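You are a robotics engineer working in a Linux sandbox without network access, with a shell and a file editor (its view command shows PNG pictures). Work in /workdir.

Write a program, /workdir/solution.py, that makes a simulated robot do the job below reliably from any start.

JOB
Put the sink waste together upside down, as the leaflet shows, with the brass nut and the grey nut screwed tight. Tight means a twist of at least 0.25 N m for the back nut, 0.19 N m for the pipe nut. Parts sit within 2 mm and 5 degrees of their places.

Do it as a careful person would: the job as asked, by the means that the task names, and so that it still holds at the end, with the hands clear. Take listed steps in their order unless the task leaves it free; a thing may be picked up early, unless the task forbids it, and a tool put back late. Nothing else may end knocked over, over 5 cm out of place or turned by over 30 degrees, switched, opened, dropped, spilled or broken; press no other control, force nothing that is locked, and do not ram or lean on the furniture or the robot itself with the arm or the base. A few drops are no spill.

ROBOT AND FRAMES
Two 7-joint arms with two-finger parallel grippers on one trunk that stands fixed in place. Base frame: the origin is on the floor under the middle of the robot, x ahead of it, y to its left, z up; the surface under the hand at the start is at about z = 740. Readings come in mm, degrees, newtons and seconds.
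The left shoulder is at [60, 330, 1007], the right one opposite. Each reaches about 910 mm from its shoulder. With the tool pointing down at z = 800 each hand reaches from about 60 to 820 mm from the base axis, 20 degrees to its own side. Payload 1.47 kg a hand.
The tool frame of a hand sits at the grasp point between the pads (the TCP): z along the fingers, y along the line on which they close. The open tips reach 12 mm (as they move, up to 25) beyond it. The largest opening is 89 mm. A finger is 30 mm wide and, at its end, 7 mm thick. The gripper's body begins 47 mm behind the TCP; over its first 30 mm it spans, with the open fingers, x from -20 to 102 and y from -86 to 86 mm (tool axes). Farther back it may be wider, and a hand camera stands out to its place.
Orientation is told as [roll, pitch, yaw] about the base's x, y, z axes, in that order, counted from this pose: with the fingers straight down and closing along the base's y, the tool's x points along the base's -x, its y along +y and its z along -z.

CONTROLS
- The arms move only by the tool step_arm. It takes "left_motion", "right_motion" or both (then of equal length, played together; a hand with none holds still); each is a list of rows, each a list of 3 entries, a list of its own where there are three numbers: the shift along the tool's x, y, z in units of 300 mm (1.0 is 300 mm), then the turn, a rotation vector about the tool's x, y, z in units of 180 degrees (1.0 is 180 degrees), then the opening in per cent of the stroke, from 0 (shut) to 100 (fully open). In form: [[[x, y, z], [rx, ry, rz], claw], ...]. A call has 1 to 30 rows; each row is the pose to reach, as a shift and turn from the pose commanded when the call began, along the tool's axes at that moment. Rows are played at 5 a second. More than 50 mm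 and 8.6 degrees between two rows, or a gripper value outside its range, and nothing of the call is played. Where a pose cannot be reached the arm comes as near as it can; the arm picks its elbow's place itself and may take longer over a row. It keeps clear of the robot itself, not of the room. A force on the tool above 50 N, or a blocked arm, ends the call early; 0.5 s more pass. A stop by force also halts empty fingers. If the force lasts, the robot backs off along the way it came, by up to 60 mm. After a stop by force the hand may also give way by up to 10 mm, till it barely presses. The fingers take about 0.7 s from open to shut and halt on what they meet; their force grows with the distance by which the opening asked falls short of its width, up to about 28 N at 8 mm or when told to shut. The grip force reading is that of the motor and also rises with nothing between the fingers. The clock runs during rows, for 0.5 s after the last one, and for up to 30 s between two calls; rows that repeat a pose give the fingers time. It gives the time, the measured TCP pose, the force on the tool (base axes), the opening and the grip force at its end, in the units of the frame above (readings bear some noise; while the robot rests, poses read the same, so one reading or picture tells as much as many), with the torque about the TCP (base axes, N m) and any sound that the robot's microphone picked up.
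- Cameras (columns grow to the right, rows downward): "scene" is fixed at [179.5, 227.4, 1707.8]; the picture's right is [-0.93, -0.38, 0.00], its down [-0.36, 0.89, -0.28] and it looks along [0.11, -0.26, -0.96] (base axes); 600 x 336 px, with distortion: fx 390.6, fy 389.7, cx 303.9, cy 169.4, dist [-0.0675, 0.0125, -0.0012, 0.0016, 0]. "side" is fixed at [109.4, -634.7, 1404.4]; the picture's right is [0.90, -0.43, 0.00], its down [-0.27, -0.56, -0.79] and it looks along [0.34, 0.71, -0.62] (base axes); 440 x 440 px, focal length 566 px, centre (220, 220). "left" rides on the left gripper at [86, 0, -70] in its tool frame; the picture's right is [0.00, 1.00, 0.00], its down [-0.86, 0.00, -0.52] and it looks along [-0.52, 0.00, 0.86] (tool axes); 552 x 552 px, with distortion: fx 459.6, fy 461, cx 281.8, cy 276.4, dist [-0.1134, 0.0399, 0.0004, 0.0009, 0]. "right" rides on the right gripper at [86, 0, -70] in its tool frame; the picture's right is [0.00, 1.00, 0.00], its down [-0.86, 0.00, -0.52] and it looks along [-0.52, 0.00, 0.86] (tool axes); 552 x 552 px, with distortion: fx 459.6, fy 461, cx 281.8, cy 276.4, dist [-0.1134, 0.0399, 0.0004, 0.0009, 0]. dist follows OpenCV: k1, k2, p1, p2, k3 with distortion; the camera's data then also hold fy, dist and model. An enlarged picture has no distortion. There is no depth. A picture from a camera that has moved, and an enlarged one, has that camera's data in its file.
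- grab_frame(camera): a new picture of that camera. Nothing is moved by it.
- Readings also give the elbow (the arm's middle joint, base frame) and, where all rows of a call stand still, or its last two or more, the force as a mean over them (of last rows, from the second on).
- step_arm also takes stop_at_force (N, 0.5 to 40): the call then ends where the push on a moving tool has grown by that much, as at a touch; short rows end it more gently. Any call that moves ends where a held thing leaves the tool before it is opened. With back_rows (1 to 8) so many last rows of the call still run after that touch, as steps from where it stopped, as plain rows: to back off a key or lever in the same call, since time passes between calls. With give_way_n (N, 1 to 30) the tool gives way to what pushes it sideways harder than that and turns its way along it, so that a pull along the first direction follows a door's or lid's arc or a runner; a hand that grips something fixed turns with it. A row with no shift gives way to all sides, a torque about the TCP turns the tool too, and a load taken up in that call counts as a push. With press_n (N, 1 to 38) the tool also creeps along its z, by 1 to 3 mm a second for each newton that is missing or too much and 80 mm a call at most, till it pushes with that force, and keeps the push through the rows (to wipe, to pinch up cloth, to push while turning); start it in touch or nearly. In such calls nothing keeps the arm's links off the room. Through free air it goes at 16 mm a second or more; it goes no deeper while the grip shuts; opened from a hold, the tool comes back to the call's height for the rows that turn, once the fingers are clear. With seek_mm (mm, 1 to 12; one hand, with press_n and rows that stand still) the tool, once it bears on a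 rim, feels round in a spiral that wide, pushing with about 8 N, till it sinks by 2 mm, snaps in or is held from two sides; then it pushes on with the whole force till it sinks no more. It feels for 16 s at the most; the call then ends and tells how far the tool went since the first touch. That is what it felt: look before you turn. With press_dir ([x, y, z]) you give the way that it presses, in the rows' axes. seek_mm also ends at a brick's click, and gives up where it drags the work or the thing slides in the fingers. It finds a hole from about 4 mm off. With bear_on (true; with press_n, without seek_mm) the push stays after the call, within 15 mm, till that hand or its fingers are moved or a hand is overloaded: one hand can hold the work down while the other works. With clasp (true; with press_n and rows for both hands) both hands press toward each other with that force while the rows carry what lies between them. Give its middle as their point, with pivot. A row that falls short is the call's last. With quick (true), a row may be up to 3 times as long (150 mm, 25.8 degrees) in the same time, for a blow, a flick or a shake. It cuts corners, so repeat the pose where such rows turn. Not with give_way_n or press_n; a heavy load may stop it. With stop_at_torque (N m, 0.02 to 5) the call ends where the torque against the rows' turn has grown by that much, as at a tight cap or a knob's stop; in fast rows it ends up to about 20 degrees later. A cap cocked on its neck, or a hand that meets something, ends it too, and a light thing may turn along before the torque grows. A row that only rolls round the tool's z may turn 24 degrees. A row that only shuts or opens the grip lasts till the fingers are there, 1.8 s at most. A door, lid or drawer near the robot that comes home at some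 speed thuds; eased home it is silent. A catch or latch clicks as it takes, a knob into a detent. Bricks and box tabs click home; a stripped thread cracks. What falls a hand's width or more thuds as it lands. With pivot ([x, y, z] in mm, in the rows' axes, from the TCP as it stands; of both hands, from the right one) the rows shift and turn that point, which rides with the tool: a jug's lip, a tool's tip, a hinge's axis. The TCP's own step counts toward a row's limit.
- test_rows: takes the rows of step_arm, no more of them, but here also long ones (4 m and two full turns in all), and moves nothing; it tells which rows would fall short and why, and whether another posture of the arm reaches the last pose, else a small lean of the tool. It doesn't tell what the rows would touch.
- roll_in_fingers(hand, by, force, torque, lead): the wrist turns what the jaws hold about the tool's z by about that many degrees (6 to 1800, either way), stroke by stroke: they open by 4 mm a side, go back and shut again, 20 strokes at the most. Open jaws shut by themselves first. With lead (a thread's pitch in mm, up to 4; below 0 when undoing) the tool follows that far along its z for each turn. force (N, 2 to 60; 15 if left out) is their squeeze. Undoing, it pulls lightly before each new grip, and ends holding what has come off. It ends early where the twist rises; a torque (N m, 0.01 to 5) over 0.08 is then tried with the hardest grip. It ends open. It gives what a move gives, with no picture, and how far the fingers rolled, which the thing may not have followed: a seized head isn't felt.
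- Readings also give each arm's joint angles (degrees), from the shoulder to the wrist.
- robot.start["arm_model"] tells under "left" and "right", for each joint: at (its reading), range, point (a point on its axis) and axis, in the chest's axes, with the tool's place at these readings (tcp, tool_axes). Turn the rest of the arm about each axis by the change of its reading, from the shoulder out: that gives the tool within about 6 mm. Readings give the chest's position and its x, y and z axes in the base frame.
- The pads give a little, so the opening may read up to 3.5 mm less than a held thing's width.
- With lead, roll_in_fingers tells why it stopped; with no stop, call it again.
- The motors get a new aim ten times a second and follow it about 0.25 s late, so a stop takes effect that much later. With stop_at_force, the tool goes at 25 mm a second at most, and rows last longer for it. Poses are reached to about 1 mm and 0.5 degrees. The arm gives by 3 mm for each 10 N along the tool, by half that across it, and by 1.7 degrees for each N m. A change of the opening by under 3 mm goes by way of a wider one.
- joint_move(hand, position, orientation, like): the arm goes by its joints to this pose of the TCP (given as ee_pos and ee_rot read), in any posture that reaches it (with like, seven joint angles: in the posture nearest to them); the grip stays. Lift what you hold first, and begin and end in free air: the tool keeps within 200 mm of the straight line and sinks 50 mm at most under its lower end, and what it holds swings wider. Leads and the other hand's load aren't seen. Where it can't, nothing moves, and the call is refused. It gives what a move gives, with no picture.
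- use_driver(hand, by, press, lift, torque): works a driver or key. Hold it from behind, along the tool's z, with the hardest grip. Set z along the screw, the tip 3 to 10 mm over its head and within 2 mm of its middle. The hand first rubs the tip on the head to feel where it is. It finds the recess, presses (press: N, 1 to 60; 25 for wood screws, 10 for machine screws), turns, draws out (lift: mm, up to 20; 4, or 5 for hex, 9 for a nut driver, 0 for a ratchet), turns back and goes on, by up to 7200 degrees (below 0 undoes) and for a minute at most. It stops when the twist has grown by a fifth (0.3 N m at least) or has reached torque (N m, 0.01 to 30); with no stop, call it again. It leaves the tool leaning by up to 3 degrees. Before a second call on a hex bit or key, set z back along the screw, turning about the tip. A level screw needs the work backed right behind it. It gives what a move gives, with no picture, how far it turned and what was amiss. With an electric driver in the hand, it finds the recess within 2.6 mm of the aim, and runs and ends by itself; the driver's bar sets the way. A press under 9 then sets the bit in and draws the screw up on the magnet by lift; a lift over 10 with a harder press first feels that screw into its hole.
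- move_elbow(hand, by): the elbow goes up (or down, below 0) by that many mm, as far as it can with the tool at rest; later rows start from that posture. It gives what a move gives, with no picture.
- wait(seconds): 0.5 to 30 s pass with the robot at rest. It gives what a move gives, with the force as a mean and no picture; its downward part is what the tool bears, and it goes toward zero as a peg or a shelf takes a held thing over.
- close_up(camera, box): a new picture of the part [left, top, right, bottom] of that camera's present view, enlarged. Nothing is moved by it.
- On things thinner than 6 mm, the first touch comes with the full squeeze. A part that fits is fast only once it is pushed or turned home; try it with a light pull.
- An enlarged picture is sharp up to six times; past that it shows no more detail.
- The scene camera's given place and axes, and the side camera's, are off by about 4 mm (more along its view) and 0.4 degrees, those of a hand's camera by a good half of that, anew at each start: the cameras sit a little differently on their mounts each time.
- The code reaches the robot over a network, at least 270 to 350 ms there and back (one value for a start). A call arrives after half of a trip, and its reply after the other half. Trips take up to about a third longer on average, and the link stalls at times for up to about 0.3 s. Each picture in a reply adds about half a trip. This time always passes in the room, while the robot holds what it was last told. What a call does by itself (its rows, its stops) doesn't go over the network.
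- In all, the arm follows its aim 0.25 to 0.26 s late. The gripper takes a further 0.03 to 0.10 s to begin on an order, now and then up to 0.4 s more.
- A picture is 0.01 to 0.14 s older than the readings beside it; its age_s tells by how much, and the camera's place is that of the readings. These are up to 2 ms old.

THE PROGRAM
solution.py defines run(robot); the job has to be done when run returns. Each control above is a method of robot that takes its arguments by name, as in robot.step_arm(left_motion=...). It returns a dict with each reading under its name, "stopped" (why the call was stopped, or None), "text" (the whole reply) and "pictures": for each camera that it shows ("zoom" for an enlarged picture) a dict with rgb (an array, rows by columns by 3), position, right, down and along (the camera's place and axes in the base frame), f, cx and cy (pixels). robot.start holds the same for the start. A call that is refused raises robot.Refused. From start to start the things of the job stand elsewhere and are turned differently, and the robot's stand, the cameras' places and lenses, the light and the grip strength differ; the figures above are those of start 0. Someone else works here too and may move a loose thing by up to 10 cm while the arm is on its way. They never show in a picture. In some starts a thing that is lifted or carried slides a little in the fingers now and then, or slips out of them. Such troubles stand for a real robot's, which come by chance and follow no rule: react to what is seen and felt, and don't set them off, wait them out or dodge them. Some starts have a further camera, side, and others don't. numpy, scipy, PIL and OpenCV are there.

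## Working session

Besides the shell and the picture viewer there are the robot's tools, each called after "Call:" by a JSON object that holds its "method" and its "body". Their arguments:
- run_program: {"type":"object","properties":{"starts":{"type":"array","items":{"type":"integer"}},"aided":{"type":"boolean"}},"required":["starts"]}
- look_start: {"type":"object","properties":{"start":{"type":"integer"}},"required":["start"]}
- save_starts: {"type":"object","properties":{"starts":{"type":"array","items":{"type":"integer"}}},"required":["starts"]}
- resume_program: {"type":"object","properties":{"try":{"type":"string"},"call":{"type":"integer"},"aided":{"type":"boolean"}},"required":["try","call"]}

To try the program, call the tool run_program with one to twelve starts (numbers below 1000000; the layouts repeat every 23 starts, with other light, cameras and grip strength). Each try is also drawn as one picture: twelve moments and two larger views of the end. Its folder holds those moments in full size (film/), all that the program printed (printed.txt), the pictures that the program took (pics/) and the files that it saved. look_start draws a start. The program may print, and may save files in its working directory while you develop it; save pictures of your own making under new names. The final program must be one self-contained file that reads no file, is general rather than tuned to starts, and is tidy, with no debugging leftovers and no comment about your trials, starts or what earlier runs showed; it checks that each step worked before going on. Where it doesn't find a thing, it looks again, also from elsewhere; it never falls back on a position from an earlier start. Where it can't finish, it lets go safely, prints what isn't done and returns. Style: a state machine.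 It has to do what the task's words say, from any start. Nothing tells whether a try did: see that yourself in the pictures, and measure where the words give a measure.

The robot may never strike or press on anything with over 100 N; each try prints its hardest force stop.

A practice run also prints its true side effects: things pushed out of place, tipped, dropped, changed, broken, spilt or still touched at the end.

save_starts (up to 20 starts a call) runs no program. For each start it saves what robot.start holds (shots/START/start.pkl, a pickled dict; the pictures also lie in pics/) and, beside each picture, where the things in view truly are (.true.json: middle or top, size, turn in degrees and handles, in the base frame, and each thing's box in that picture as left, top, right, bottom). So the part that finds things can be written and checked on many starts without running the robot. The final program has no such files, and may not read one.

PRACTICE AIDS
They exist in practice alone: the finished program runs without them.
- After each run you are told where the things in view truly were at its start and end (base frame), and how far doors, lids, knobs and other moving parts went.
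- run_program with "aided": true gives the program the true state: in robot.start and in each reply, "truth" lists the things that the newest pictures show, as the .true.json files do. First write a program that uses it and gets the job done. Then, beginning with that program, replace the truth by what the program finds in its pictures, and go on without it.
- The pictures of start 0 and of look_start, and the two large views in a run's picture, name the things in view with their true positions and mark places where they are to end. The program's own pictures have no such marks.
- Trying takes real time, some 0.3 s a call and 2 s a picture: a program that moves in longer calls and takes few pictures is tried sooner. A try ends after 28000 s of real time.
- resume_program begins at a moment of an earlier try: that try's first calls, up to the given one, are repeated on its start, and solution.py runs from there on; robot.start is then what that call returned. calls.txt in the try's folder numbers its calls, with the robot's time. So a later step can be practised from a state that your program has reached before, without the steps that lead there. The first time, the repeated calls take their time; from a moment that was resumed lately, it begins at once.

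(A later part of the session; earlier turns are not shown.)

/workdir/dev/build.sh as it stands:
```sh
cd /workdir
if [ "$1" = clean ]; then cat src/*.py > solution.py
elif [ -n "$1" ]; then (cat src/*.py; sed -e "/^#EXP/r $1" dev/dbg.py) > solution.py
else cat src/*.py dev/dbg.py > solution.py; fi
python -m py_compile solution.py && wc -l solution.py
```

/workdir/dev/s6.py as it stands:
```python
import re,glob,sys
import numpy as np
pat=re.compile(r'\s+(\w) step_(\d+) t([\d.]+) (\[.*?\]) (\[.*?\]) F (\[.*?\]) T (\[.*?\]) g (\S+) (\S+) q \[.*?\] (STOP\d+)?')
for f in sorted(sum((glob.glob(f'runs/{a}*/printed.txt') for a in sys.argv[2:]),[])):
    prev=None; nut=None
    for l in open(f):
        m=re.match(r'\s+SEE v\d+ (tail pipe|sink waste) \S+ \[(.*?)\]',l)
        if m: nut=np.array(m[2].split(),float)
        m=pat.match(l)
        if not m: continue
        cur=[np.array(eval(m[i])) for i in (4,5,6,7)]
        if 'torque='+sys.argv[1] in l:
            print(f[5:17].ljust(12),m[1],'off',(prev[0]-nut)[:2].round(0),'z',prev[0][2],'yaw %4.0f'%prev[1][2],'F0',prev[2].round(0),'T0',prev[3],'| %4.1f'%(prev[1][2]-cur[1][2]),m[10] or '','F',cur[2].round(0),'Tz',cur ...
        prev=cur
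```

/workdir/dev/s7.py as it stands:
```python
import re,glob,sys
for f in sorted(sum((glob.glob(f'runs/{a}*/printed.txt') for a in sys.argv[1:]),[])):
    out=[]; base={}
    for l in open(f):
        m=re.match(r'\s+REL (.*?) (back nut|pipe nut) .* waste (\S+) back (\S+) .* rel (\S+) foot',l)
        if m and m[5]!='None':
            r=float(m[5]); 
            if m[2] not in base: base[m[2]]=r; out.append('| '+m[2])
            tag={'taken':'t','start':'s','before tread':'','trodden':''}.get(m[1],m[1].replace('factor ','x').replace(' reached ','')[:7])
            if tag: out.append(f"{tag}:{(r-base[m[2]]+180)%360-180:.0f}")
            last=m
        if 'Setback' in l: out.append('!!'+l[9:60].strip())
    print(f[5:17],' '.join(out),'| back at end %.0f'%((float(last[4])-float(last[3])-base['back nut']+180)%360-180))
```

```bash
cd /workdir; python dev/s7.py 045 | cut -c1-260; python dev/s6.py 0.70 045 | cut -c1-200; python dev/s6.py 0.31 045 | cut -c1-200;  for d in runs/045*; do echo $d $(awk '/STATE grasp fibre/{f=1} f&&/step_/{print $1,$4,$5,$6,$7,$8,$9; exit}' $d/printed.txt); done; grep -h -B4 -A1 "limit at 50" runs/045*/printed.txt | cut -c1-230
```

```text
045_start141 | back nut t:0 s:-1 x2.8Fal:-7 x1.25Tr:-7 | pipe nut t:0 s:13 x2.0Tru:0 x1.25Tr:0 | back at end -7
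045_start158 | back nut t:0 s:-2 x2.8Fal:-9 x1.25Tr:-8 | pipe nut t:0 s:11 x2.0Tru:-1 x1.25Tr:-1 | back at end -8
045_start162 !!the fingers did not close on the back nut | back nut t:0 s:-2 x2.8Fal:-7 x1.25Tr:-7 | pipe nut t:0 s:12 x2.0Tru:0 x1.25Tr:1 | back at end -6
045_start176 | back nut t:0 s:-1 x2.8Fal:-7 x1.25Tr:-7 | pipe nut t:0 s:7 x2.0Tru:-1 x1.25Tr:-1 | back at end -8
045_start180 | back nut t:0 s:1 x2.8Fal:-7 x1.25Tr:-7 | pipe nut t:0 s:13 x2.0Tru:1 x1.25Tr:1 | back at end -7
045_start181 | back nut t:0 s:1 x2.8Fal:-7 x1.25Tr:-8 | pipe nut t:0 s:11 x2.0Tru:0 x1.25Tr:0 | back at end -7
045_start184 | back nut t:0 s:0 x2.8Fal:-6 x1.25Tr:-6 | pipe nut t:0 s:13 x2.0Tru:0 x1.25Tr:0 | back at end -6
045_start190 | back nut t:0 s:0 x2.8Fal:-7 x1.25Tr:-7 | pipe nut t:0 s:11 x2.0Fal:0 x1.25Tr:0 | back at end -7
045_start141 r off [1. 0.] z 783.5 yaw  -50 F0 [ 0. -1. 39.] T0 [ 0.52 -0.52 -0.12] | 28.7  F [ 0.  1. 37.] Tz 0.44 g 61.6 28.1
045_start158 r off [ 1. -0.] z 783.5 yaw  -40 F0 [-1. -0. 38.] T0 [-0.04  0.16 -0.02] | 28.9  F [-2. -1. 40.] Tz 0.51 g 61.0 19.9
045_start162 r off [1. 0.] z 783.5 yaw  -40 F0 [ 0. -1. 37.] T0 [-0.14  0.12  0.05] | 29.1  F [-1. -3. 39.] Tz 0.47 g 60.9 23.6
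045_start176 r off [0. 1.] z 783.5 yaw    0 F0 [-1. -0. 38.] T0 [-0.21 -0.01  0.03] | 19.5 STOP9 F [-0.  0.  1.] Tz 0.01 g 62.3 28.1
045_start180 l off [ 1. -2.] z 783.5 yaw -110 F0 [-1.  1. 37.] T0 [0.04 0.09 0.01] | 28.8  F [-2.  2. 40.] Tz 0.5 g 61.5 27.3
045_start181 r off [0. 0.] z 783.5 yaw  -40 F0 [-2. -1. 38.] T0 [-0.05  0.08 -0.01] | 21.5 STOP10 F [-2. -0.  2.] Tz -0.03 g 61.5 23.5
045_start184 l off [ 1. -1.] z 783.5 yaw -120 F0 [-2.  0. 37.] T0 [0.03 0.   0.  ] | 28.6  F [-2.  3. 40.] Tz 0.54 g 62.1 28.3
045_start190 r off [1. 0.] z 783.3 yaw    0 F0 [-1. -2. 37.] T0 [-0.04  0.06 -0.03] | 29.1  F [ 0. -1. 37.] Tz 0.51 g 61.5 20.7
045_start141 r off [0. 0.] z 783.5 yaw  -79 F0 [ 1.  1. 38.] T0 [-0.2   0.75  0.07] |  2.7 STOP3 F [-2.  0.  4.] Tz -0.02 g 61.6 28.1
045_start158 r off [1. 0.] z 783.7 yaw  -69 F0 [ 0.  1. 37.] T0 [-0.03  0.47 -0.08] |  0.3 STOP2 F [ 1. -1. -0.] Tz 0.01 g 61.0 19.8
045_start162 r off [2. 0.] z 783.7 yaw  -68 F0 [ 2.  0. 36.] T0 [-0.08  0.23  0.  ] |  4.3 STOP3 F [-1. -1.  6.] Tz -0.04 g 60.9 23.7
045_start176 r off [ 1. -0.] z 783.5 yaw  -19 F0 [-2. -3. 38.] T0 [-0.02  0.06  0.01] |  0.6 STOP2 F [ 0. -1.  1.] Tz 0.02 g 62.3 27.4
045_start180 l off [-0. -1.] z 783.4 yaw -139 F0 [-2.  2. 37.] T0 [-0.57 -0.42  0.07] |  2.4 STOP3 F [-1.  1.  3.] Tz 0.0 g 61.5 27.3
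045_start181 r off [1. 0.] z 783.5 yaw  -62 F0 [-1. -1. 36.] T0 [-0.21  0.2  -0.01] |  1.2 STOP2 F [-2. -0.  1.] Tz -0.02 g 61.5 23.3
045_start184 l off [ 1. -1.] z 783.3 yaw -149 F0 [-4.  2. 36.] T0 [-0.72 -0.46 -0.01] |  0.4 STOP2 F [-2.  2. -0.] Tz 0.02 g 62.1 28.2
045_start190 r off [1. 1.] z 783.3 yaw  -29 F0 [-2. -2. 37.] T0 [0.07 0.09 0.04] |  0.4 STOP2 F [-0. -1.  0.] Tz -0.01 g 61.5 20.4
runs/045_start141 r [535.9, 72.3, 783.7] [0.0, -10.1, 134.7]
runs/045_start158 l [486.4, 124.0, 783.8] [0.1, -10.1, 134.9]
runs/045_start162 l [487.6, 123.9, 783.7] [0.0, -9.9, 135.1]
runs/045_start176 l [338.8, 172.9, 784.7] [-0.3, -10.1, 135.0]
runs/045_start180 l [387.4, 273.1, 784.0] [0.0, -10.1, 135.1]
runs/045_start181 l [487.0, 124.1, 782.8] [-0.2, -10.2, 135.0]
runs/045_start184 l [336.9, 173.9, 784.3] [-0.3, -10.0, 135.0]
runs/045_start190 r [336.3, 226.3, 782.0] [-0.1, 0.2, -45.0]
STATE tighten back nut t321.6 cpu35
    REL start back nut (156.0, [379.0, -11.0, 767.0], 0) waste -92.0 back 156.0 pipe (74.0, [478.0, -79.0, 795.0], 0) rel -112.0 foot [379.9 -11.8 748.4]
      r step_5 t323.9 [379.8, -11.0, 783.6] [0.1, 0.0, 0.1] F [0.35, 2.84, 23.09] T [-0.04, 0.0, 0.01] g 62.3 28.0 q [53, 15, -8, 132, 4, 32, -138]   
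      r step_4 t325.5 [379.9, -11.0, 783.5] [0.1, 0.2, 0.1] F [-1.27, -0.5, 38.12] T [-0.21, -0.01, 0.03] g 62.3 27.8 q [53, 15, -8, 132, 4, 32, -138]   
      r step_11 t328.9 [380.5, -11.3, 783.3] [0.0, 0.3, -19.4] F [-0.2, 0.3, 0.7] T [-0.01, 0.02, 0.01] g 62.3 28.1 q [55, 15, -10, 132, 5, 33, -120] STOP9 the force on the tool passed its limit at 50 N (the readings are from afte
      r step_2 t330.1 [380.3, -11.9, 783.6] [0.0, 0.3, -19.4] F [-1.4, -0.3, 2.1] T [0.01, -0.01, 0.02] g 62.3 28.0 q [55, 15, -10, 132, 5, 33, -120]   
--
    REL start back nut (-104.0, [532.0, -59.0, 767.0], 0) waste -91.0 back -104.0 pipe (-126.0, [607.0, -228.0, 795.0], 0) rel -13.0 foot [532.  -59.5 747.6]
      r step_5 t327.8 [532.5, -59.1, 783.6] [0.0, -0.1, -40.3] F [0.7, -0.16, 21.78] T [-0.03, 0.06, -0.02] g 62.0 23.6 q [31, 28, -1, 110, 1, 40, -110]   
      r step_4 t329.4 [532.5, -59.1, 783.6] [0.0, 0.0, -40.3] F [-0.68, -0.61, 31.87] T [0.0, -0.03, 0.01] g 62.0 24.4 q [31, 28, -1, 110, 1, 40, -110]   
      r step_4 t331.1 [532.5, -59.1, 783.5] [0.0, 0.0, -40.3] F [-2.08, -1.14, 38.25] T [-0.05, 0.08, -0.01] g 62.0 23.8 q [31, 28, -1, 110, 1, 40, -110]   
      r step_11 t335.0 [532.8, -59.4, 783.6] [0.0, -0.1, -61.8] F [-2.3, -0.5, 2.1] T [0.06, -0.07, -0.03] g 61.5 23.5 q [34, 28, -4, 110, 3, 40, -90] STOP10 the force on the tool passed its limit at 50 N (the readings are from af
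      r step_2 t336.4 [532.9, -59.3, 783.7] [0.0, 0.0, -61.8] F [-0.1, -0.5, 1.2] T [-0.09, 0.11, 0.04] g 61.5 24.4 q [34, 28, -4, 110, 3, 40, -90]   
```

```bash
cd /workdir && grep -h -B9 -A3 "Setback: the fingers did not close on the back nut" runs/045_start162/printed.txt runs/043_start158/printed.txt | cut -c1-250
```

```text
STATE approach back nut t194.7 cpu37
      l step_10 t200.0 [574.8, 36.6, 860.9] [0.1, 0.1, 120.0] F [0.4, -0.5, -0.1] T [-0.01, -0.02, 0.03] g 78.0 0.1 q [23, 29, 7, 94, -4, 55, -27]   
      l step_4 t203.6 [575.4, 37.7, 798.8] [0.1, 0.0, 120.0] F [0.8, -0.4, -0.5] T [-0.04, 0.03, 0.01] g 78.0 0.0 q [23, 35, 7, 97, -5, 48, -27]   _force=10.00
    SEE v42 back nut 0.69 [575.9  37.8 755.4] tilt 0.6 err [0.9 0.8 0.4] tilt 0
STATE grasp back nut t203.6 cpu38
      l step_4 t206.2 [575.8, 38.4, 784.4] [0.1, 0.0, 120.0] F [-1.2, -0.8, -0.5] T [0.0, -0.05, 0.01] g 78.0 0.1 q [23, 36, 7, 97, -5, 46, -26]   
      l step_5 t208.0 [575.0, 38.5, 774.2] [-0.4, -0.1, 120.0] F [-0.4, 0.2, 0.4] T [-0.02, 0.02, -0.01] g 78.0 0.2 q [25, 37, 5, 98, -5, 44, -27]   _force=6.00
      l step_3 t209.7 [575.1, 38.4, 774.5] [-0.4, 0.0, 120.0] F [0.08, -0.01, -0.16] T [0.0, -0.02, 0.01] g 52.0 0.0 q [25, 37, 5, 98, -5, 44, -27]   
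      l step_3 t211.5 [575.1, 38.4, 774.5] [-0.4, 0.0, 120.0] F [-0.01, -0.16, -0.14] T [0.0, -0.02, 0.03] g 78.1 0.1 q [25, 37, 5, 98, -5, 44, -27]   
Setback: the fingers did not close on the back nut
STATE recover back nut t211.5 cpu38
STATE find_stack back nut t211.5 cpu38
      l step_18 t216.3 [541.7, -21.9, 973.0] [0.0, 31.0, 60.2] F [-0.27, 0.03, 0.06] T [-0.03, 0.0, 0.02] g 88.9 0.0 q [3, 27, 27, 86, 19, 70, -98]   
--
    SEE v42 fibre washer 0.80 [530.  -60.5 758. ] tilt 0.3 err [-1.   0.5 -0. ] tilt 0
STATE approach back nut t188.1 cpu37
      l step_10 t193.0 [573.5, 38.1, 863.4] [0.3, 0.0, 90.0] F [0.3, 0.4, -0.3] T [-0.01, 0.02, 0.01] g 77.9 0.0 q [40, 29, -13, 94, 7, 56, -65]   
      l step_4 t196.6 [574.3, 38.2, 802.0] [0.3, 0.0, 90.0] F [0.3, 0.2, 0.7] T [-0.01, -0.01, -0.02] g 77.9 0.0 q [40, 35, -13, 97, 10, 49, -67]   _force=10.00
    SEE v43 back nut 0.79 [574.3  36.6 756. ] tilt 0.4 err [-0.7 -0.4  1. ] tilt 0
STATE grasp back nut t196.6 cpu37
      l step_4 t198.8 [574.3, 36.5, 787.7] [-0.2, -0.2, 90.0] F [0.8, 0.0, 0.7] T [-0.05, 0.0, 0.01] g 77.9 0.1 q [40, 36, -13, 97, 10, 47, -66]   
      l step_5 t200.7 [574.4, 35.7, 773.2] [0.0, 0.2, 89.9] F [0.1, 0.1, 0.5] T [-0.05, -0.03, 0.0] g 77.9 0.0 q [40, 38, -12, 97, 10, 45, -67]   _force=6.00
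      l step_3 t202.7 [575.3, 35.5, 775.2] [-0.2, 0.3, 89.9] F [-0.69, -0.28, 3.31] T [0.07, 0.0, 0.01] g 0.0 14.4 q [40, 38, -12, 97, 10, 45, -67]   
Setback: the fingers did not close on the back nut
STATE recover back nut t202.7 cpu37
      l step_3 t205.6 [575.1, 36.0, 774.8] [-0.1, 0.2, 89.9] F [-0.18, -0.05, 0.19] T [-0.01, -0.01, -0.01] g 78.3 0.0 q [40, 38, -12, 97, 10, 45, -67]   
STATE find_stack back nut t205.6 cpu37
```

```bash
cd /workdir && for f in runs/045_start162/printed.txt runs/043_start158/printed.txt; do grep -h -A40 "Setback: the fingers did not close on the back nut" $f | grep "SEE.*back nut\|STATE" | cut -c1-150 | head -14; done
```

```text
STATE recover back nut t211.5 cpu38
STATE find_stack back nut t211.5 cpu38
STATE check back nut t216.3 cpu39
    SEE v45 back nut 0.00 None None 
STATE approach back nut t219.8 cpu39
    SEE v46 back nut 0.00 None None 
STATE find_part back nut t228.0 cpu42
    SEE v49 back nut 0.82 [510.4  64.3 756.5] tilt 2.1 err [0.4 0.3 1.5] tilt 0
    SEE v50 back nut 0.54 [508.5  65.2 740.9] tilt 161.3 err [ -1.5   1.2 -14.1] tilt 0
STATE approach back nut t237.2 cpu46
    SEE v51 back nut 0.65 [510.9  64.3 755.2] tilt 1.1 err [0.9 0.3 0.2] tilt 0
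STATE grasp back nut t249.5 cpu47
STATE align back nut t257.0 cpu47
    SEE v52 back nut 0.77 [525.7 -76.9 821. ] tilt 0.2 err [ 0.7  0.1 -0. ] tilt 0
STATE recover back nut t202.7 cpu37
STATE find_stack back nut t205.6 cpu37
STATE check back nut t209.6 cpu38
    SEE v46 back nut 0.00 None None 
STATE approach back nut t212.7 cpu38
    SEE v47 back nut 0.00 None None 
STATE find_part back nut t220.8 cpu41
    SEE v50 back nut 0.76 [575.3  81.5 757.5] tilt 1.5 err [-0.7  0.5  2.5] tilt 0
    SEE v51 back nut 0.63 [575.2  81.6 743.1] tilt 179.1 err [ -0.8   0.6 -11.9] tilt 0
STATE approach back nut t228.0 cpu44
    SEE v52 back nut 0.74 [575.1  81.4 755.4] tilt 1.1 err [-0.9  0.4  0.4] tilt 0
STATE grasp back nut t238.0 cpu45
STATE align back nut t244.5 cpu45
    SEE v53 back nut 0.80 [520.7 -72.  818.8] tilt 0.3 err [-1.3 -1.   0.8] tilt 0
```

```bash
cd /workdir && cp -r src src_v11 && sh dev/build.sh clean && python dev/lint.py; sed -n 1,125p solution.py; grep -n "print(\|open(\|pickle\|truth\|time\.\|import " solution.py
```

```text
1894 solution.py
UNDEFINED self in top
UNDEFINED pose in top
unused globals ['run']
unknown attributes ['R', '_replace', 'most_twist', 'p', 'pitch', 'score']
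unused attributes ['__init__', '__matmul__', 'spot_cost', 'way', 'way_cost']
long lines []
"""Puts the sink waste together upside down, in the order of the leaflet.

Lengths are in mm, angles in degrees, forces in N and torques in N m.
"""
import copy
import math
from collections import namedtuple
from functools import lru_cache, partial
from itertools import product

import cv2
import numpy as np
from scipy.ndimage import maximum_filter1d
from scipy.spatial.transform import Rotation

# ---------------------------------------------------------------- geometry

UP = np.array([0.0, 0.0, 1.0])
FINGERS_DOWN = np.diag([-1.0, 1.0, -1.0])


def unit(v):
    return v / np.maximum(np.linalg.norm(v, axis=-1, keepdims=True), 1e-9)


def turn(vector):
    """Matrix of a rotation vector in degrees."""
    return cv2.Rodrigues(np.radians(vector, dtype=float))[0]


def cross(a, b):
    return np.array([a[1] * b[2] - a[2] * b[1], a[2] * b[0] - a[0] * b[2], a[0] * b[1] - a[1] * b[0]])


def rotvec(matrix):
    return Rotation.from_matrix(matrix).as_rotvec(degrees=True)


def angle_between(a, b):
    return math.degrees(math.atan2(math.hypot(*cross(a, b)), a @ b))


def swing(a, b):
    """The shortest rotation that takes direction a to direction b."""
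    normal = cross(a, b) + 1e-9 * cross(a, [0.6, 0.8, 0])
    return turn(normal * angle_between(a, b) / max(math.hypot(*normal), 1e-15))


def heading(degrees):
    return np.array([np.cos(np.radians(degrees)), np.sin(np.radians(degrees)), 0 * degrees]).T


def ring(radius, count=24):
    return heading(np.arange(count) * 360 / count) * radius


def azimuth(v):
    return np.degrees(np.arctan2(v[1], v[0]))


def wrap(degrees):
    return (degrees + 180) % 360 - 180


def flat(v):
    return np.array([v[0], v[1], 0.0])


def spread(items, count):
    """So many of the items, from all along the array."""
    return items[np.arange(count) * len(items) // count]


def tool_axes(yaw, pitch=0.0):
    """Fingers down, turned by yaw; a pitch above 0 brings the camera on top."""
    return turn(UP * yaw) @ turn([0, pitch, 0]) @ FINGERS_DOWN


class Pose(namedtuple('Pose', 'p R')):
    """A place and axes. For a round part, p is the middle of its foot and z its axis."""

    @staticmethod
    def along(foot, axis=UP):
        return Pose(np.array(foot, float), swing(UP, axis))

    @property
    def z(self):
        return self.R[:, 2]

    def __matmul__(self, other):
        return Pose(self.p + self.R @ other.p, self.R @ other.R)

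    def inverse(self):
        return Pose(-self.R.T @ self.p, self.R.T)

    def to_world(self, points):
        return points @ self.R.T + self.p

    def to_local(self, points):
        return (points - self.p) @ self.R

    def shifted(self, by):
        return Pose(self.p + by, self.R)

    def at_height(self, z):
        return Pose(np.r_[self.p[:2], z], self.R)

    def turned(self, vector, about):
        R = turn(vector)
        return Pose(about + R @ (self.p - about), R @ self.R)

    def towards(self, other, shift, angle):
        """The straight way to the other pose, in steps no longer than these."""
        way, spin = other.p - self.p, rotvec(other.R @ self.R.T)
        count = int(max(np.linalg.norm(way) / shift, np.linalg.norm(spin) / angle)) + 1
        return [Pose(self.p + way * k, turn(spin * k) @ self.R) for k in np.arange(1, count + 1) / count]


IDENTITY = Pose(np.zeros(3), np.eye(3))


# ---------------------------------------------------------------- the parts

class Part:
    """A round part, given by its section: (radius, height) corners, anticlockwise.
5:import copy
6:import math
7:from collections import namedtuple
8:from functools import lru_cache, partial
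9:from itertools import product
11:import cv2
12:import numpy as np
13:from scipy.ndimage import maximum_filter1d
14:from scipy.spatial.transform import Rotation
851:    def open(self, opening):
1299:                print('Setback:', trouble)
1403:        self.arm.open(self.part.opening)
1633:        arm.open(handle.opening)
1644:                arm.open(part.opening)
1866:        print('The sink waste is put together, and both nuts are tight.')
1874:            arm.open(self.part.opening)
1887:            print('Setback:', trouble)
1890:        print('Not done:', '; '.join(undone or ['the hand is not parked']))
```

Call:
{"method": "run_program", "body": {"starts": [192,193,194,195,196,197,198,199,200,201,202,203]}}

```text
start 192: the program ran to its end; ended at 849 s after 348 calls; force stops 0; side effects: none; picture: runs/046_start192/film.png
truly, at the start (base frame, mm): rubber washer middle [580.0, 125.0, 758.0], turned -90.0 degrees; fibre washer middle [485.0, 125.0, 758.0], turned -90.0 degrees; collar seal middle [410.0, -95.0, 748.0], turned 102.0 degrees; tail pipe middle [392.0, -256.0, 787.0], turned 144.0 degrees; trap nut middle [615.0, -163.0, 758.0], turned 151.0 degrees; cone seal middle [405.0, -182.0, 747.0], turned 146.0 degrees; back nut middle [624.0, -47.0, 755.0], turned 72.0 degrees; pipe nut middle [396.0, 21.0, 753.0], turned -51.0 degrees; sink waste middle [530.0, -60.0, 771.0], turned -90.0 degrees; parts board middle [530.0, -60.0, 748.0], turned -90.0 degrees; teal cloth middle [533.0, 284.0, 758.0]; linen tray middle [630.0, -440.0, 763.0], turned -90.0 degrees; leaflet middle [806.0, -67.0, 873.0], turned -88.0 degrees
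truly, at the end (base frame, mm): rubber washer middle [527.0, -59.0, 753.0], turned 129.0 degrees; fibre washer middle [527.0, -59.0, 758.0], turned 164.0 degrees; collar seal middle [527.0, -59.0, 794.0], turned -18.0 degrees; tail pipe middle [527.0, -59.0, 843.0], turned 21.0 degrees; trap nut middle [527.0, -59.0, 819.0], turned 174.0 degrees; cone seal middle [527.0, -60.0, 820.0], turned 167.0 degrees; back nut middle [528.0, -60.0, 767.0], turned -55.0 degrees; pipe nut middle [528.0, -60.0, 796.0], turned -169.0 degrees; divider middle [540.0, -600.0, 774.0], turned 0.0 degrees; divider middle [540.0, -645.0, 774.0], turned 0.0 degrees; divider middle [540.0, -690.0, 774.0], turned 0.0 degrees; slotted block middle [540.0, -645.0, 749.0], turned 0.0 degrees
Setback: moving the rubber washer: stopped in row 10 (left hand): the held thing left the tool
Setback: moving the hand: stopped in row 1 (right hand): the held thing left the tool
The sink waste is put together, and both nuts are tight.

start 193: the program ran to its end; ended at 680 s after 285 calls; force stops 1, the hardest at 50 N; side effects: none; picture: runs/046_start193/film.png
truly, at the start (base frame, mm): rubber washer middle [430.0, 175.0, 758.0], turned -90.0 degrees; fibre washer middle [335.0, 175.0, 758.0], turned -90.0 degrees; collar seal middle [302.0, 83.0, 755.0], turned 29.0 degrees; tail pipe middle [364.0, -143.0, 795.0], turned 138.0 degrees; trap nut middle [454.0, -222.0, 758.0], turned 103.0 degrees; cone seal middle [364.0, -210.0, 755.0], turned 5.0 degrees; back nut middle [293.0, -47.0, 755.0], turned 93.0 degrees; pipe nut middle [275.0, -171.0, 760.0], turned -117.0 degrees; sink waste middle [380.0, -10.0, 771.0], turned -90.0 degrees; teal cloth middle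 [383.0, 334.0, 758.0]; parts board middle [380.0, -10.0, 748.0], turned -90.0 degrees; leaflet middle [675.0, -12.0, 873.0], turned -103.0 degrees; orange towel middle [624.0, 346.0, 760.0]; linen tray middle [480.0, -390.0, 763.0], turned -90.0 degrees
truly, at the end (base frame, mm): rubber washer middle [385.0, -11.0, 753.0], turned -117.0 degrees; fibre washer middle [386.0, -11.0, 758.0], turned -118.0 degrees; collar seal middle [386.0, -11.0, 794.0], turned 25.0 degrees; tail pipe middle [386.0, -10.0, 843.0], turned 104.0 degrees; trap nut middle [386.0, -11.0, 819.0], turned 106.0 degrees; cone seal middle [386.0, -10.0, 820.0], turned -11.0 degrees; back nut middle [386.0, -11.0, 767.0], turned 75.0 degrees; pipe nut middle [386.0, -11.0, 796.0], turned -119.0 degrees; divider middle [390.0, -550.0, 774.0], turned 0.0 degrees; divider middle [390.0, -595.0, 774.0], turned 0.0 degrees; divider middle [390.0, -640.0, 774.0], turned 0.0 degrees; slotted block middle [390.0, -595.0, 749.0], turned 0.0 degrees; teal cloth middle [383.0, 334.0, 758.0]; linen tray middle [480.0, -390.0, 763.0], turned -90.0 degrees
The sink waste is put together, and both nuts are tight.

start 194: the program ran to its end; ended at 783 s after 312 calls; force stops 0; side effects: none; picture: runs/046_start194/film.png
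truly, at the start (base frame, mm): rubber washer middle [480.0, 175.0, 758.0], turned -90.0 degrees; fibre washer middle [385.0, 175.0, 758.0], turned -90.0 degrees; collar seal middle [535.0, 54.0, 754.0], turned 39.0 degrees; tail pipe middle [276.0, -164.0, 758.0], turned -87.0 degrees; trap nut middle [425.0, -203.0, 758.0], turned 81.0 degrees; cone seal middle [322.0, 13.0, 753.0], turned -40.0 degrees; back nut middle [509.0, -115.0, 755.0], turned 69.0 degrees; pipe nut middle [508.0, -233.0, 761.0], turned -174.0 degrees; linen tray middle [530.0, -390.0, 763.0], turned -90.0 degrees; teal cloth middle [433.0, 334.0, 758.0]; leaflet middle [698.0, -31.0, 873.0], turned -92.0 degrees; sink waste middle [430.0, -10.0, 771.0], turned -90.0 degrees; parts board middle [430.0, -10.0, 748.0], turned -90.0 degrees; orange towel middle [674.0, 346.0, 760.0]
truly, at the end (base frame, mm): rubber washer middle [428.0, -8.0, 753.0], turned 146.0 degrees; fibre washer middle [427.0, -8.0, 758.0], turned 100.0 degrees; collar seal middle [428.0, -7.0, 794.0], turned -5.0 degrees; tail pipe middle [428.0, -7.0, 843.0], turned -140.0 degrees; trap nut middle [428.0, -6.0, 819.0], turned 80.0 degrees; cone seal middle [428.0, -6.0, 820.0], turned -59.0 degrees; back nut middle [428.0, -7.0, 767.0], turned -32.0 degrees; pipe nut middle [428.0, -7.0, 796.0], turned 101.0 degrees; divider middle [440.0, -550.0, 774.0], turned 0.0 degrees; divider middle [440.0, -595.0, 774.0], turned 0.0 degrees; divider middle [440.0, -640.0, 774.0], turned 0.0 degrees; slotted block middle [440.0, -595.0, 749.0], turned 0.0 degrees; teal cloth middle [433.0, 334.0, 758.0]; linen tray middle [530.0, -390.0, 763.0], turned -90.0 degrees
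The sink waste is put together, and both nuts are tight.

start 195: the program ran to its end; ended at 757 s after 317 calls; force stops 1, the hardest at 50 N; side effects: none; picture: runs/046_start195/film.png
truly, at the start (base frame, mm): rubber washer middle [480.0, 225.0, 758.0], turned -90.0 degrees; fibre washer middle [385.0, 225.0, 758.0], turned -90.0 degrees; collar seal middle [306.0, 12.0, 747.0], turned -159.0 degrees; tail pipe middle [424.0, -131.0, 795.0], turned -29.0 degrees; trap nut middle [289.0, -93.0, 750.0], turned -171.0 degrees; cone seal middle [534.0, -167.0, 754.0], turned -173.0 degrees; back nut middle [475.0, 137.0, 755.0], turned -90.0 degrees; pipe nut middle [357.0, 143.0, 761.0], turned -13.0 degrees; sink waste middle [430.0, 40.0, 771.0], turned -90.0 degrees; teal cloth middle [433.0, 384.0, 758.0]; parts board middle [430.0, 40.0, 748.0], turned -90.0 degrees; leaflet middle [717.0, 24.0, 873.0], turned -84.0 degrees; linen tray middle [530.0, -340.0, 763.0], turned -90.0 degrees
truly, at the end (base frame, mm): rubber washer middle [435.0, 41.0, 753.0], turned 148.0 degrees; fibre washer middle [434.0, 42.0, 758.0], turned 163.0 degrees; collar seal middle [434.0, 41.0, 794.0], turned 164.0 degrees; tail pipe middle [434.0, 41.0, 843.0], turned -54.0 degrees; trap nut middle [434.0, 40.0, 819.0], turned -128.0 degrees; cone seal middle [434.0, 41.0, 820.0], turned -159.0 degrees; back nut middle [434.0, 41.0, 767.0], turned 112.0 degrees; pipe nut middle [434.0, 41.0, 796.0], turned -60.0 degrees; divider middle [440.0, -500.0, 774.0], turned 0.0 degrees; divider middle [440.0, -545.0, 774.0], turned 0.0 degrees; divider middle [440.0, -590.0, 774.0], turned 0.0 degrees; slotted block middle [440.0, -545.0, 749.0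], turned 0.0 degrees; teal cloth middle [433.0, 384.0, 758.0]; linen tray middle [530.0, -340.0, 763.0], turned -90.0 degrees
The sink waste is put together, and both nuts are tight.

start 196: the program ran to its end; ended at 727 s after 298 calls; force stops 0; side effects: none; picture: runs/046_start196/film.png
truly, at the start (base frame, mm): rubber washer middle [430.0, 175.0, 758.0], turned -90.0 degrees; fibre washer middle [335.0, 175.0, 758.0], turned -90.0 degrees; collar seal middle [330.0, 90.0, 755.0], turned -90.0 degrees; tail pipe middle [346.0, -192.0, 795.0], turned 81.0 degrees; trap nut middle [466.0, -28.0, 758.0], turned -58.0 degrees; cone seal middle [290.0, 20.0, 755.0], turned 100.0 degrees; back nut middle [425.0, 87.0, 755.0], turned -90.0 degrees; pipe nut middle [269.0, -214.0, 759.0], turned 145.0 degrees; sink waste middle [380.0, -10.0, 771.0], turned -90.0 degrees; teal cloth middle [383.0, 334.0, 758.0]; parts board middle [380.0, -10.0, 748.0], turned -90.0 degrees; leaflet middle [664.0, -2.0, 873.0], turned -86.0 degrees; orange towel middle [624.0, 346.0, 760.0]
truly, at the end (base frame, mm): rubber washer middle [381.0, -13.0, 753.0], turned -162.0 degrees; fibre washer middle [380.0, -14.0, 758.0], turned -178.0 degrees; collar seal middle [381.0, -14.0, 794.0], turned -117.0 degrees; tail pipe middle [382.0, -14.0, 843.0], turned 85.0 degrees; trap nut middle [381.0, -15.0, 819.0], turned -73.0 degrees; cone seal middle [382.0, -14.0, 820.0], turned 114.0 degrees; back nut middle [381.0, -14.0, 767.0], turned -155.0 degrees; pipe nut middle [381.0, -14.0, 796.0], turned 124.0 degrees; divider middle [390.0, -550.0, 774.0], turned 0.0 degrees; divider middle [390.0, -595.0, 774.0], turned 0.0 degrees; divider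 middle [390.0, -640.0, 774.0], turned 0.0 degrees; slotted block middle [390.0, -595.0, 749.0], turned 0.0 degrees; teal cloth middle [383.0, 334.0, 758.0]; linen tray middle [480.0, -390.0, 763.0], turned -90.0 degrees
The sink waste is put together, and both nuts are tight.

start 197: the program ran to its end; ended at 730 s after 286 calls; force stops 0; side effects: none; picture: runs/046_start197/film.png
truly, at the start (base frame, mm): rubber washer middle [430.0, 175.0, 758.0], turned -90.0 degrees; fibre washer middle [335.0, 175.0, 758.0], turned -90.0 degrees; collar seal middle [240.0, 38.0, 747.0], turned -147.0 degrees; tail pipe middle [372.0, -111.0, 795.0], turned -144.0 degrees; trap nut middle [245.0, -207.0, 750.0], turned -90.0 degrees; cone seal middle [368.0, -180.0, 755.0], turned 28.0 degrees; back nut middle [425.0, 87.0, 755.0], turned -90.0 degrees; pipe nut middle [297.0, -67.0, 761.0], turned 10.0 degrees; sink waste middle [380.0, -10.0, 771.0], turned -90.0 degrees; teal cloth middle [383.0, 334.0, 758.0]; parts board middle [380.0, -10.0, 748.0], turned -90.0 degrees; leaflet middle [652.0, -16.0, 873.0], turned -97.0 degrees; orange towel middle [624.0, 346.0, 760.0]
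truly, at the end (base frame, mm): rubber washer middle [382.0, -13.0, 753.0], turned 92.0 degrees; fibre washer middle [383.0, -12.0, 758.0], turned 76.0 degrees; collar seal middle [383.0, -13.0, 794.0], turned 165.0 degrees; tail pipe middle [384.0, -13.0, 843.0], turned -176.0 degrees; trap nut middle [384.0, -13.0, 819.0], turned -72.0 degrees; cone seal middle [384.0, -14.0, 820.0], turned 59.0 degrees; back nut middle [384.0, -13.0, 767.0], turned 99.0 degrees; pipe nut middle [384.0, -13.0, 796.0], turned -20.0 degrees; divider middle [390.0, -550.0, 774.0], turned 0.0 degrees; divider middle [390.0, -595.0, 774.0], turned 0.0 degrees; divider middle [390.0, -640.0, 774.0], turned 0.0 degrees; slotted block middle [390.0, -595.0, 749.0], turned 0.0 degrees; teal cloth middle [383.0, 334.0, 758.0]; linen tray middle [480.0, -390.0, 763.0], turned -90.0 degrees
The sink waste is put together, and both nuts are tight.

start 198: the program ran to its end; ended at 744 s after 300 calls; force stops 0; side effects: none; picture: runs/046_start198/film.png
truly, at the start (base frame, mm): rubber washer middle [480.0, 225.0, 758.0], turned -90.0 degrees; fibre washer middle [385.0, 225.0, 758.0], turned -90.0 degrees; collar seal middle [289.0, 62.0, 747.0], turned -91.0 degrees; tail pipe middle [284.0, -12.0, 787.0], turned 87.0 degrees; trap nut middle [499.0, -102.0, 758.0], turned 69.0 degrees; cone seal middle [292.0, -119.0, 747.0], turned 86.0 degrees; back nut middle [475.0, 137.0, 755.0], turned -90.0 degrees; pipe nut middle [404.0, -47.0, 761.0], turned -64.0 degrees; sink waste middle [430.0, 40.0, 771.0], turned -90.0 degrees; parts board middle [430.0, 40.0, 748.0], turned -90.0 degrees; leaflet middle [703.0, 36.0, 873.0], turned -87.0 degrees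; teal cloth middle [433.0, 384.0, 758.0]; linen tray middle [530.0, -340.0, 763.0], turned -90.0 degrees
truly, at the end (base frame, mm): rubber washer middle [428.0, 40.0, 753.0], turned -166.0 degrees; fibre washer middle [428.0, 39.0, 758.0], turned 163.0 degrees; collar seal middle [428.0, 40.0, 794.0], turned -147.0 degrees; tail pipe middle [428.0, 40.0, 843.0], turned 24.0 degrees; trap nut middle [429.0, 39.0, 819.0], turned 69.0 degrees; cone seal middle [428.0, 40.0, 820.0], turned 133.0 degrees; back nut middle [428.0, 41.0, 767.0], turned -173.0 degrees; pipe nut middle [428.0, 41.0, 796.0], turned -85.0 degrees; divider middle [440.0, -500.0, 774.0], turned 0.0 degrees; divider middle [440.0, -545.0, 774.0], turned 0.0 degrees; divider middle [440.0, -590.0, 774.0], turned 0.0 degrees; slotted block middle [440.0, -545.0, 749.0], turned 0.0 degrees; teal cloth middle [433.0, 384.0, 758.0]; linen tray middle [530.0, -340.0, 763.0], turned -90.0 degrees
The sink waste is put together, and both nuts are tight.

start 199: the program ran to its end; ended at 782 s after 320 calls; force stops 1, the hardest at 50 N; side effects: none; picture: runs/046_start199/film.png
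truly, at the start (base frame, mm): rubber washer middle [430.0, 175.0, 758.0], turned -90.0 degrees; fibre washer middle [335.0, 175.0, 758.0], turned -90.0 degrees; collar seal middle [230.0, 217.0, 747.0], turned -97.0 degrees; tail pipe middle [478.0, -79.0, 795.0], turned 74.0 degrees; trap nut middle [459.0, -166.0, 758.0], turned -169.0 degrees; cone seal middle [268.0, -73.0, 752.0], turned 1.0 degrees; back nut middle [264.0, 53.0, 753.0], turned -174.0 degrees; pipe nut middle [237.0, -232.0, 753.0], turned -8.0 degrees; leaflet middle [636.0, -29.0, 873.0], turned -90.0 degrees; sink waste middle [380.0, -10.0, 771.0], turned -90.0 degrees; teal cloth middle [383.0, 334.0, 758.0]; parts board middle [380.0, -10.0, 748.0], turned -90.0 degrees; orange towel middle [624.0, 346.0, 760.0]; linen tray middle [480.0, -390.0, 763.0], turned -90.0 degrees
truly, at the end (base frame, mm): rubber washer middle [377.0, -8.0, 753.0], turned -179.0 degrees; fibre washer middle [377.0, -7.0, 758.0], turned 150.0 degrees; collar seal middle [377.0, -7.0, 794.0], turned -164.0 degrees; tail pipe middle [377.0, -7.0, 843.0], turned 38.0 degrees; trap nut middle [377.0, -8.0, 819.0], turned -167.0 degrees; cone seal middle [377.0, -7.0, 820.0], turned 16.0 degrees; back nut middle [377.0, -8.0, 767.0], turned 166.0 degrees; pipe nut middle [377.0, -8.0, 796.0], turned -57.0 degrees; divider middle [390.0, -550.0, 774.0], turned 0.0 degrees; divider middle [390.0, -595.0, 774.0], turned 0.0 degrees; divider middle [390.0, -640.0, 774.0], turned 0.0 degrees; slotted block middle [390.0, -595.0, 749.0], turned 0.0 degrees; teal cloth middle [383.0, 334.0, 758.0]; linen tray middle [480.0, -390.0, 763.0], turned -90.0 degrees
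Setback: the trap nut sticks on its way down
The sink waste is put together, and both nuts are tight.

start 200: the program ran to its end; ended at 824 s after 334 calls; force stops 0; side effects: none; picture: runs/046_start200/film.png
truly, at the start (base frame, mm): rubber washer middle [480.0, 175.0, 758.0], turned -90.0 degrees; fibre washer middle [385.0, 175.0, 758.0], turned -90.0 degrees; collar seal middle [543.0, -109.0, 752.0], turned -134.0 degrees; tail pipe middle [338.0, -220.0, 795.0], turned 149.0 degrees; trap nut middle [509.0, -204.0, 758.0], turned 83.0 degrees; cone seal middle [295.0, -45.0, 747.0], turned 9.0 degrees; back nut middle [475.0, 87.0, 755.0], turned -90.0 degrees; pipe nut middle [337.0, -123.0, 761.0], turned 28.0 degrees; sink waste middle [430.0, -10.0, 771.0], turned -90.0 degrees; parts board middle [430.0, -10.0, 748.0], turned -90.0 degrees; teal cloth middle [433.0, 334.0, 758.0]; leaflet middle [726.0, -37.0, 873.0], turned -97.0 degrees; linen tray middle [530.0, -390.0, 763.0], turned -90.0 degrees; orange towel middle [674.0, 346.0, 760.0]
truly, at the end (base frame, mm): rubber washer middle [428.0, -4.0, 753.0], turned -177.0 degrees; fibre washer middle [428.0, -4.0, 758.0], turned 138.0 degrees; collar seal middle [428.0, -6.0, 794.0], turned -167.0 degrees; tail pipe middle [428.0, -6.0, 843.0], turned 126.0 degrees; trap nut middle [428.0, -6.0, 819.0], turned 55.0 degrees; cone seal middle [428.0, -6.0, 820.0], turned -21.0 degrees; back nut middle [428.0, -6.0, 767.0], turned 161.0 degrees; pipe nut middle [428.0, -6.0, 796.0], turned -5.0 degrees; divider middle [440.0, -550.0, 774.0], turned 0.0 degrees; divider middle [440.0, -595.0, 774.0], turned 0.0 degrees; divider middle [440.0, -640.0, 774.0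], turned 0.0 degrees; slotted block middle [440.0, -595.0, 749.0], turned 0.0 degrees; teal cloth middle [433.0, 334.0, 758.0]; linen tray middle [530.0, -390.0, 763.0], turned -90.0 degrees
Setback: the cone seal sticks on its way down
The sink waste is put together, and both nuts are tight.

start 201: the program ran to its end; ended at 706 s after 286 calls; force stops 0; side effects: none; picture: runs/046_start201/film.png
truly, at the start (base frame, mm): rubber washer middle [430.0, 275.0, 758.0], turned -90.0 degrees; fibre washer middle [335.0, 275.0, 758.0], turned -90.0 degrees; collar seal middle [462.0, 91.0, 755.0], turned -134.0 degrees; tail pipe middle [259.0, -82.0, 787.0], turned 167.0 degrees; trap nut middle [359.0, 2.0, 758.0], turned 26.0 degrees; cone seal middle [401.0, -126.0, 755.0], turned 136.0 degrees; back nut middle [425.0, 187.0, 755.0], turned -90.0 degrees; pipe nut middle [242.0, 104.0, 753.0], turned 80.0 degrees; teal cloth middle [383.0, 434.0, 758.0]; leaflet middle [635.0, 70.0, 873.0], turned -86.0 degrees; sink waste middle [380.0, 90.0, 771.0], turned -90.0 degrees; parts board middle [380.0, 90.0, 748.0], turned -90.0 degrees; orange towel middle [624.0, 446.0, 760.0]; linen tray middle [480.0, -290.0, 763.0], turned -90.0 degrees
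truly, at the end (base frame, mm): rubber washer middle [380.0, 91.0, 753.0], turned -130.0 degrees; fibre washer middle [380.0, 91.0, 758.0], turned 140.0 degrees; collar seal middle [381.0, 90.0, 794.0], turned -151.0 degrees; tail pipe middle [381.0, 90.0, 843.0], turned -179.0 degrees; trap nut middle [381.0, 90.0, 819.0], turned 10.0 degrees; cone seal middle [380.0, 90.0, 820.0], turned -179.0 degrees; back nut middle [381.0, 90.0, 767.0], turned 134.0 degrees; pipe nut middle [381.0, 90.0, 796.0], turned 32.0 degrees; divider middle [390.0, -540.0, 774.0], turned 0.0 degrees; divider middle [390.0, -495.0, 774.0], turned 0.0 degrees; divider middle [390.0, -450.0, 774.0], turned 0.0 degrees; teal cloth middle [383.0, 434.0, 758.0]; slotted block middle [390.0, -495.0, 749.0], turned 0.0 degrees; linen tray middle [480.0, -290.0, 763.0], turned -90.0 degrees
The sink waste is put together, and both nuts are tight.

start 202: the program ran to its end; ended at 799 s after 321 calls; force stops 0; side effects: none; picture: runs/046_start202/film.png
truly, at the start (base frame, mm): rubber washer middle [580.0, 125.0, 758.0], turned -90.0 degrees; fibre washer middle [485.0, 125.0, 758.0], turned -90.0 degrees; collar seal middle [396.0, 38.0, 747.0], turned 103.0 degrees; tail pipe middle [614.0, -220.0, 795.0], turned 0.0 degrees; trap nut middle [626.0, -86.0, 758.0], turned -144.0 degrees; cone seal middle [419.0, -157.0, 752.0], turned -165.0 degrees; back nut middle [575.0, 37.0, 755.0], turned -90.0 degrees; pipe nut middle [514.0, -239.0, 761.0], turned 107.0 degrees; teal cloth middle [533.0, 284.0, 758.0]; sink waste middle [530.0, -60.0, 771.0], turned -90.0 degrees; parts board middle [530.0, -60.0, 748.0], turned -90.0 degrees; orange towel middle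 [774.0, 296.0, 760.0]; leaflet middle [827.0, -101.0, 873.0], turned -88.0 degrees; linen tray middle [630.0, -440.0, 763.0], turned -90.0 degrees
truly, at the end (base frame, mm): rubber washer middle [558.0, -6.0, 753.0], turned 174.0 degrees; fibre washer middle [558.0, -6.0, 758.0], turned 159.0 degrees; collar seal middle [558.0, -6.0, 794.0], turned 56.0 degrees; tail pipe middle [558.0, -6.0, 843.0], turned -16.0 degrees; trap nut middle [558.0, -6.0, 819.0], turned -145.0 degrees; cone seal middle [558.0, -6.0, 820.0], turned -135.0 degrees; back nut middle [557.0, -7.0, 767.0], turned 167.0 degrees; pipe nut middle [557.0, -7.0, 796.0], turned 119.0 degrees; divider middle [540.0, -600.0, 774.0], turned 0.0 degrees; divider middle [540.0, -645.0, 774.0], turned 0.0 degrees; divider middle [540.0, -690.0, 774.0], turned 0.0 degrees; slotted block middle [540.0, -645.0, 749.0], turned 0.0 degrees
Setback: the cone seal sticks on its way down
Setback: the stack is not where it was
The sink waste is put together, and both nuts are tight.

start 203: the program ran to its end; ended at 730 s after 285 calls; force stops 1, the hardest at 50 N; side effects: none; picture: runs/046_start203/film.png
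truly, at the start (base frame, mm): rubber washer middle [480.0, 275.0, 758.0], turned -90.0 degrees; fibre washer middle [385.0, 275.0, 758.0], turned -90.0 degrees; collar seal middle [358.0, 114.0, 755.0], turned -89.0 degrees; tail pipe middle [527.0, -95.0, 795.0], turned -4.0 degrees; trap nut middle [394.0, 182.0, 758.0], turned -173.0 degrees; cone seal middle [289.0, -106.0, 747.0], turned 120.0 degrees; back nut middle [491.0, 182.0, 755.0], turned 178.0 degrees; pipe nut middle [324.0, 21.0, 760.0], turned 55.0 degrees; teal cloth middle [433.0, 434.0, 758.0]; sink waste middle [430.0, 90.0, 771.0], turned -90.0 degrees; parts board middle [430.0, 90.0, 748.0], turned -90.0 degrees; leaflet middle [713.0, 56.0, 873.0], turned -95.0 degrees; orange towel middle [674.0, 446.0, 760.0]
truly, at the end (base frame, mm): rubber washer middle [432.0, 90.0, 753.0], turned -107.0 degrees; fibre washer middle [430.0, 91.0, 758.0], turned -130.0 degrees; collar seal middle [431.0, 91.0, 794.0], turned -84.0 degrees; tail pipe middle [431.0, 90.0, 843.0], turned 14.0 degrees; trap nut middle [431.0, 91.0, 819.0], turned -67.0 degrees; cone seal middle [431.0, 90.0, 820.0], turned 138.0 degrees; back nut middle [431.0, 91.0, 767.0], turned 148.0 degrees; pipe nut middle [431.0, 91.0, 796.0], turned 68.0 degrees; divider middle [440.0, -540.0, 774.0], turned 0.0 degrees; divider middle [440.0, -495.0, 774.0], turned 0.0 degrees; divider middle [440.0, -450.0, 774.0], turned 0.0 degrees; teal cloth middle [433.0, 434.0, 758.0]; slotted block middle [440.0, -495.0, 749.0], turned 0.0 degrees
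Setback: the stack is not where it was
The sink waste is put together, and both nuts are tight.
```

View /workdir/runs/046_start202/film.png

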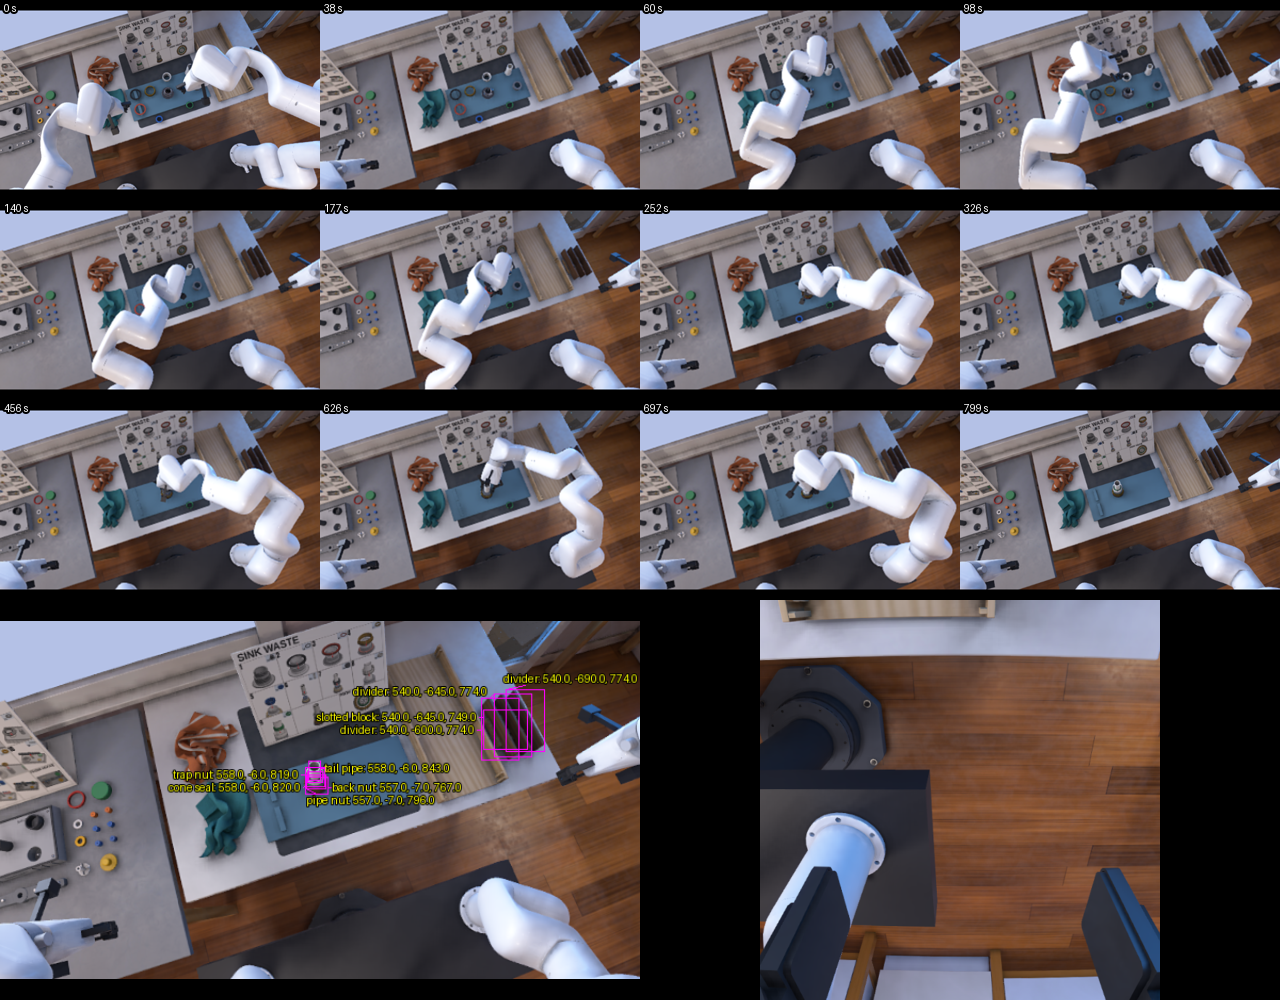

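```bash
cd /workdir && ls runs/046_start202 runs/046_start202/film; ls runs/046_start202/pics | tail -40 | tr '\n' ' '; tail -48 runs/046_start202/calls.txt | cut -c1-220
```

```text
runs/046_start202:
calls.txt
film
film.png
pics
printed.txt
solution.py

runs/046_start202/film:
00_0s.png
01_38s.png
02_60s.png
03_98s.png
04_140s.png
05_177s.png
06_252s.png
07_326s.png
08_456s.png
09_626s.png
10_697s.png
11_799s.png
223_zoom.json 223_zoom.png 227_zoom.json 227_zoom.png 233_zoom.json 233_zoom.png 241_zoom.json 241_zoom.png 245_zoom.json 245_zoom.png 313_zoom.json 313_zoom.png 317_zoom.json 317_zoom.png 324_zoom.json 324_zoom.png 330_zoom.json 330_zoom.png 338_zoom.json 338_zoom.png 344_zoom.json 344_zoom.png 354_left.json 354_left.png 355_zoom.json 355_zoom.png 356_zoom.json 356_zoom.png 358_zoom.json 358_zoom.png 360_left.json 360_left.png 361_zoom.json 361_zoom.png 362_zoom.json 362_zoom.png 365_zoom.json 365_zoom.png 371_zoom.json 371_zoom.png 274 680.2 s step_arm
275 680.5 s close_up
276 682.8 s step_arm
277 689.7 s step_arm
278 691.5 s step_arm
279 693.2 s step_arm
280 696.5 s step_arm
281 696.9 s close_up
282 700.9 s step_arm
283 703.9 s joint_move
284 707.5 s joint_move
285 710.5 s step_arm
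286 715.9 s step_arm
287 717.3 s step_arm
288 717.7 s close_up
289 719.6 s step_arm
290 722.0 s step_arm
291 723.9 s step_arm
292 725.1 s step_arm
293 730.5 s step_arm
294 730.8 s close_up
295 732.9 s step_arm
296 735.4 s step_arm
297 736.8 s step_arm
298 738.8 s step_arm
299 756.4 s step_arm
300 757.6 s step_arm
301 760.5 s step_arm
302 761.9 s step_arm
303 762.2 s grab_frame
304 762.9 s close_up
305 763.9 s close_up
306 767.6 s step_arm
307 767.9 s close_up
308 772.3 s step_arm
309 772.6 s grab_frame
310 773.3 s close_up
311 774.1 s close_up
312 778.4 s step_arm
313 778.8 s close_up
314 780.7 s step_arm
315 787.1 s step_arm
316 788.8 s step_arm
317 792.6 s step_arm
318 794.0 s step_arm
319 794.4 s close_up
320 796.2 s step_arm
321 798.9 s joint_move
```

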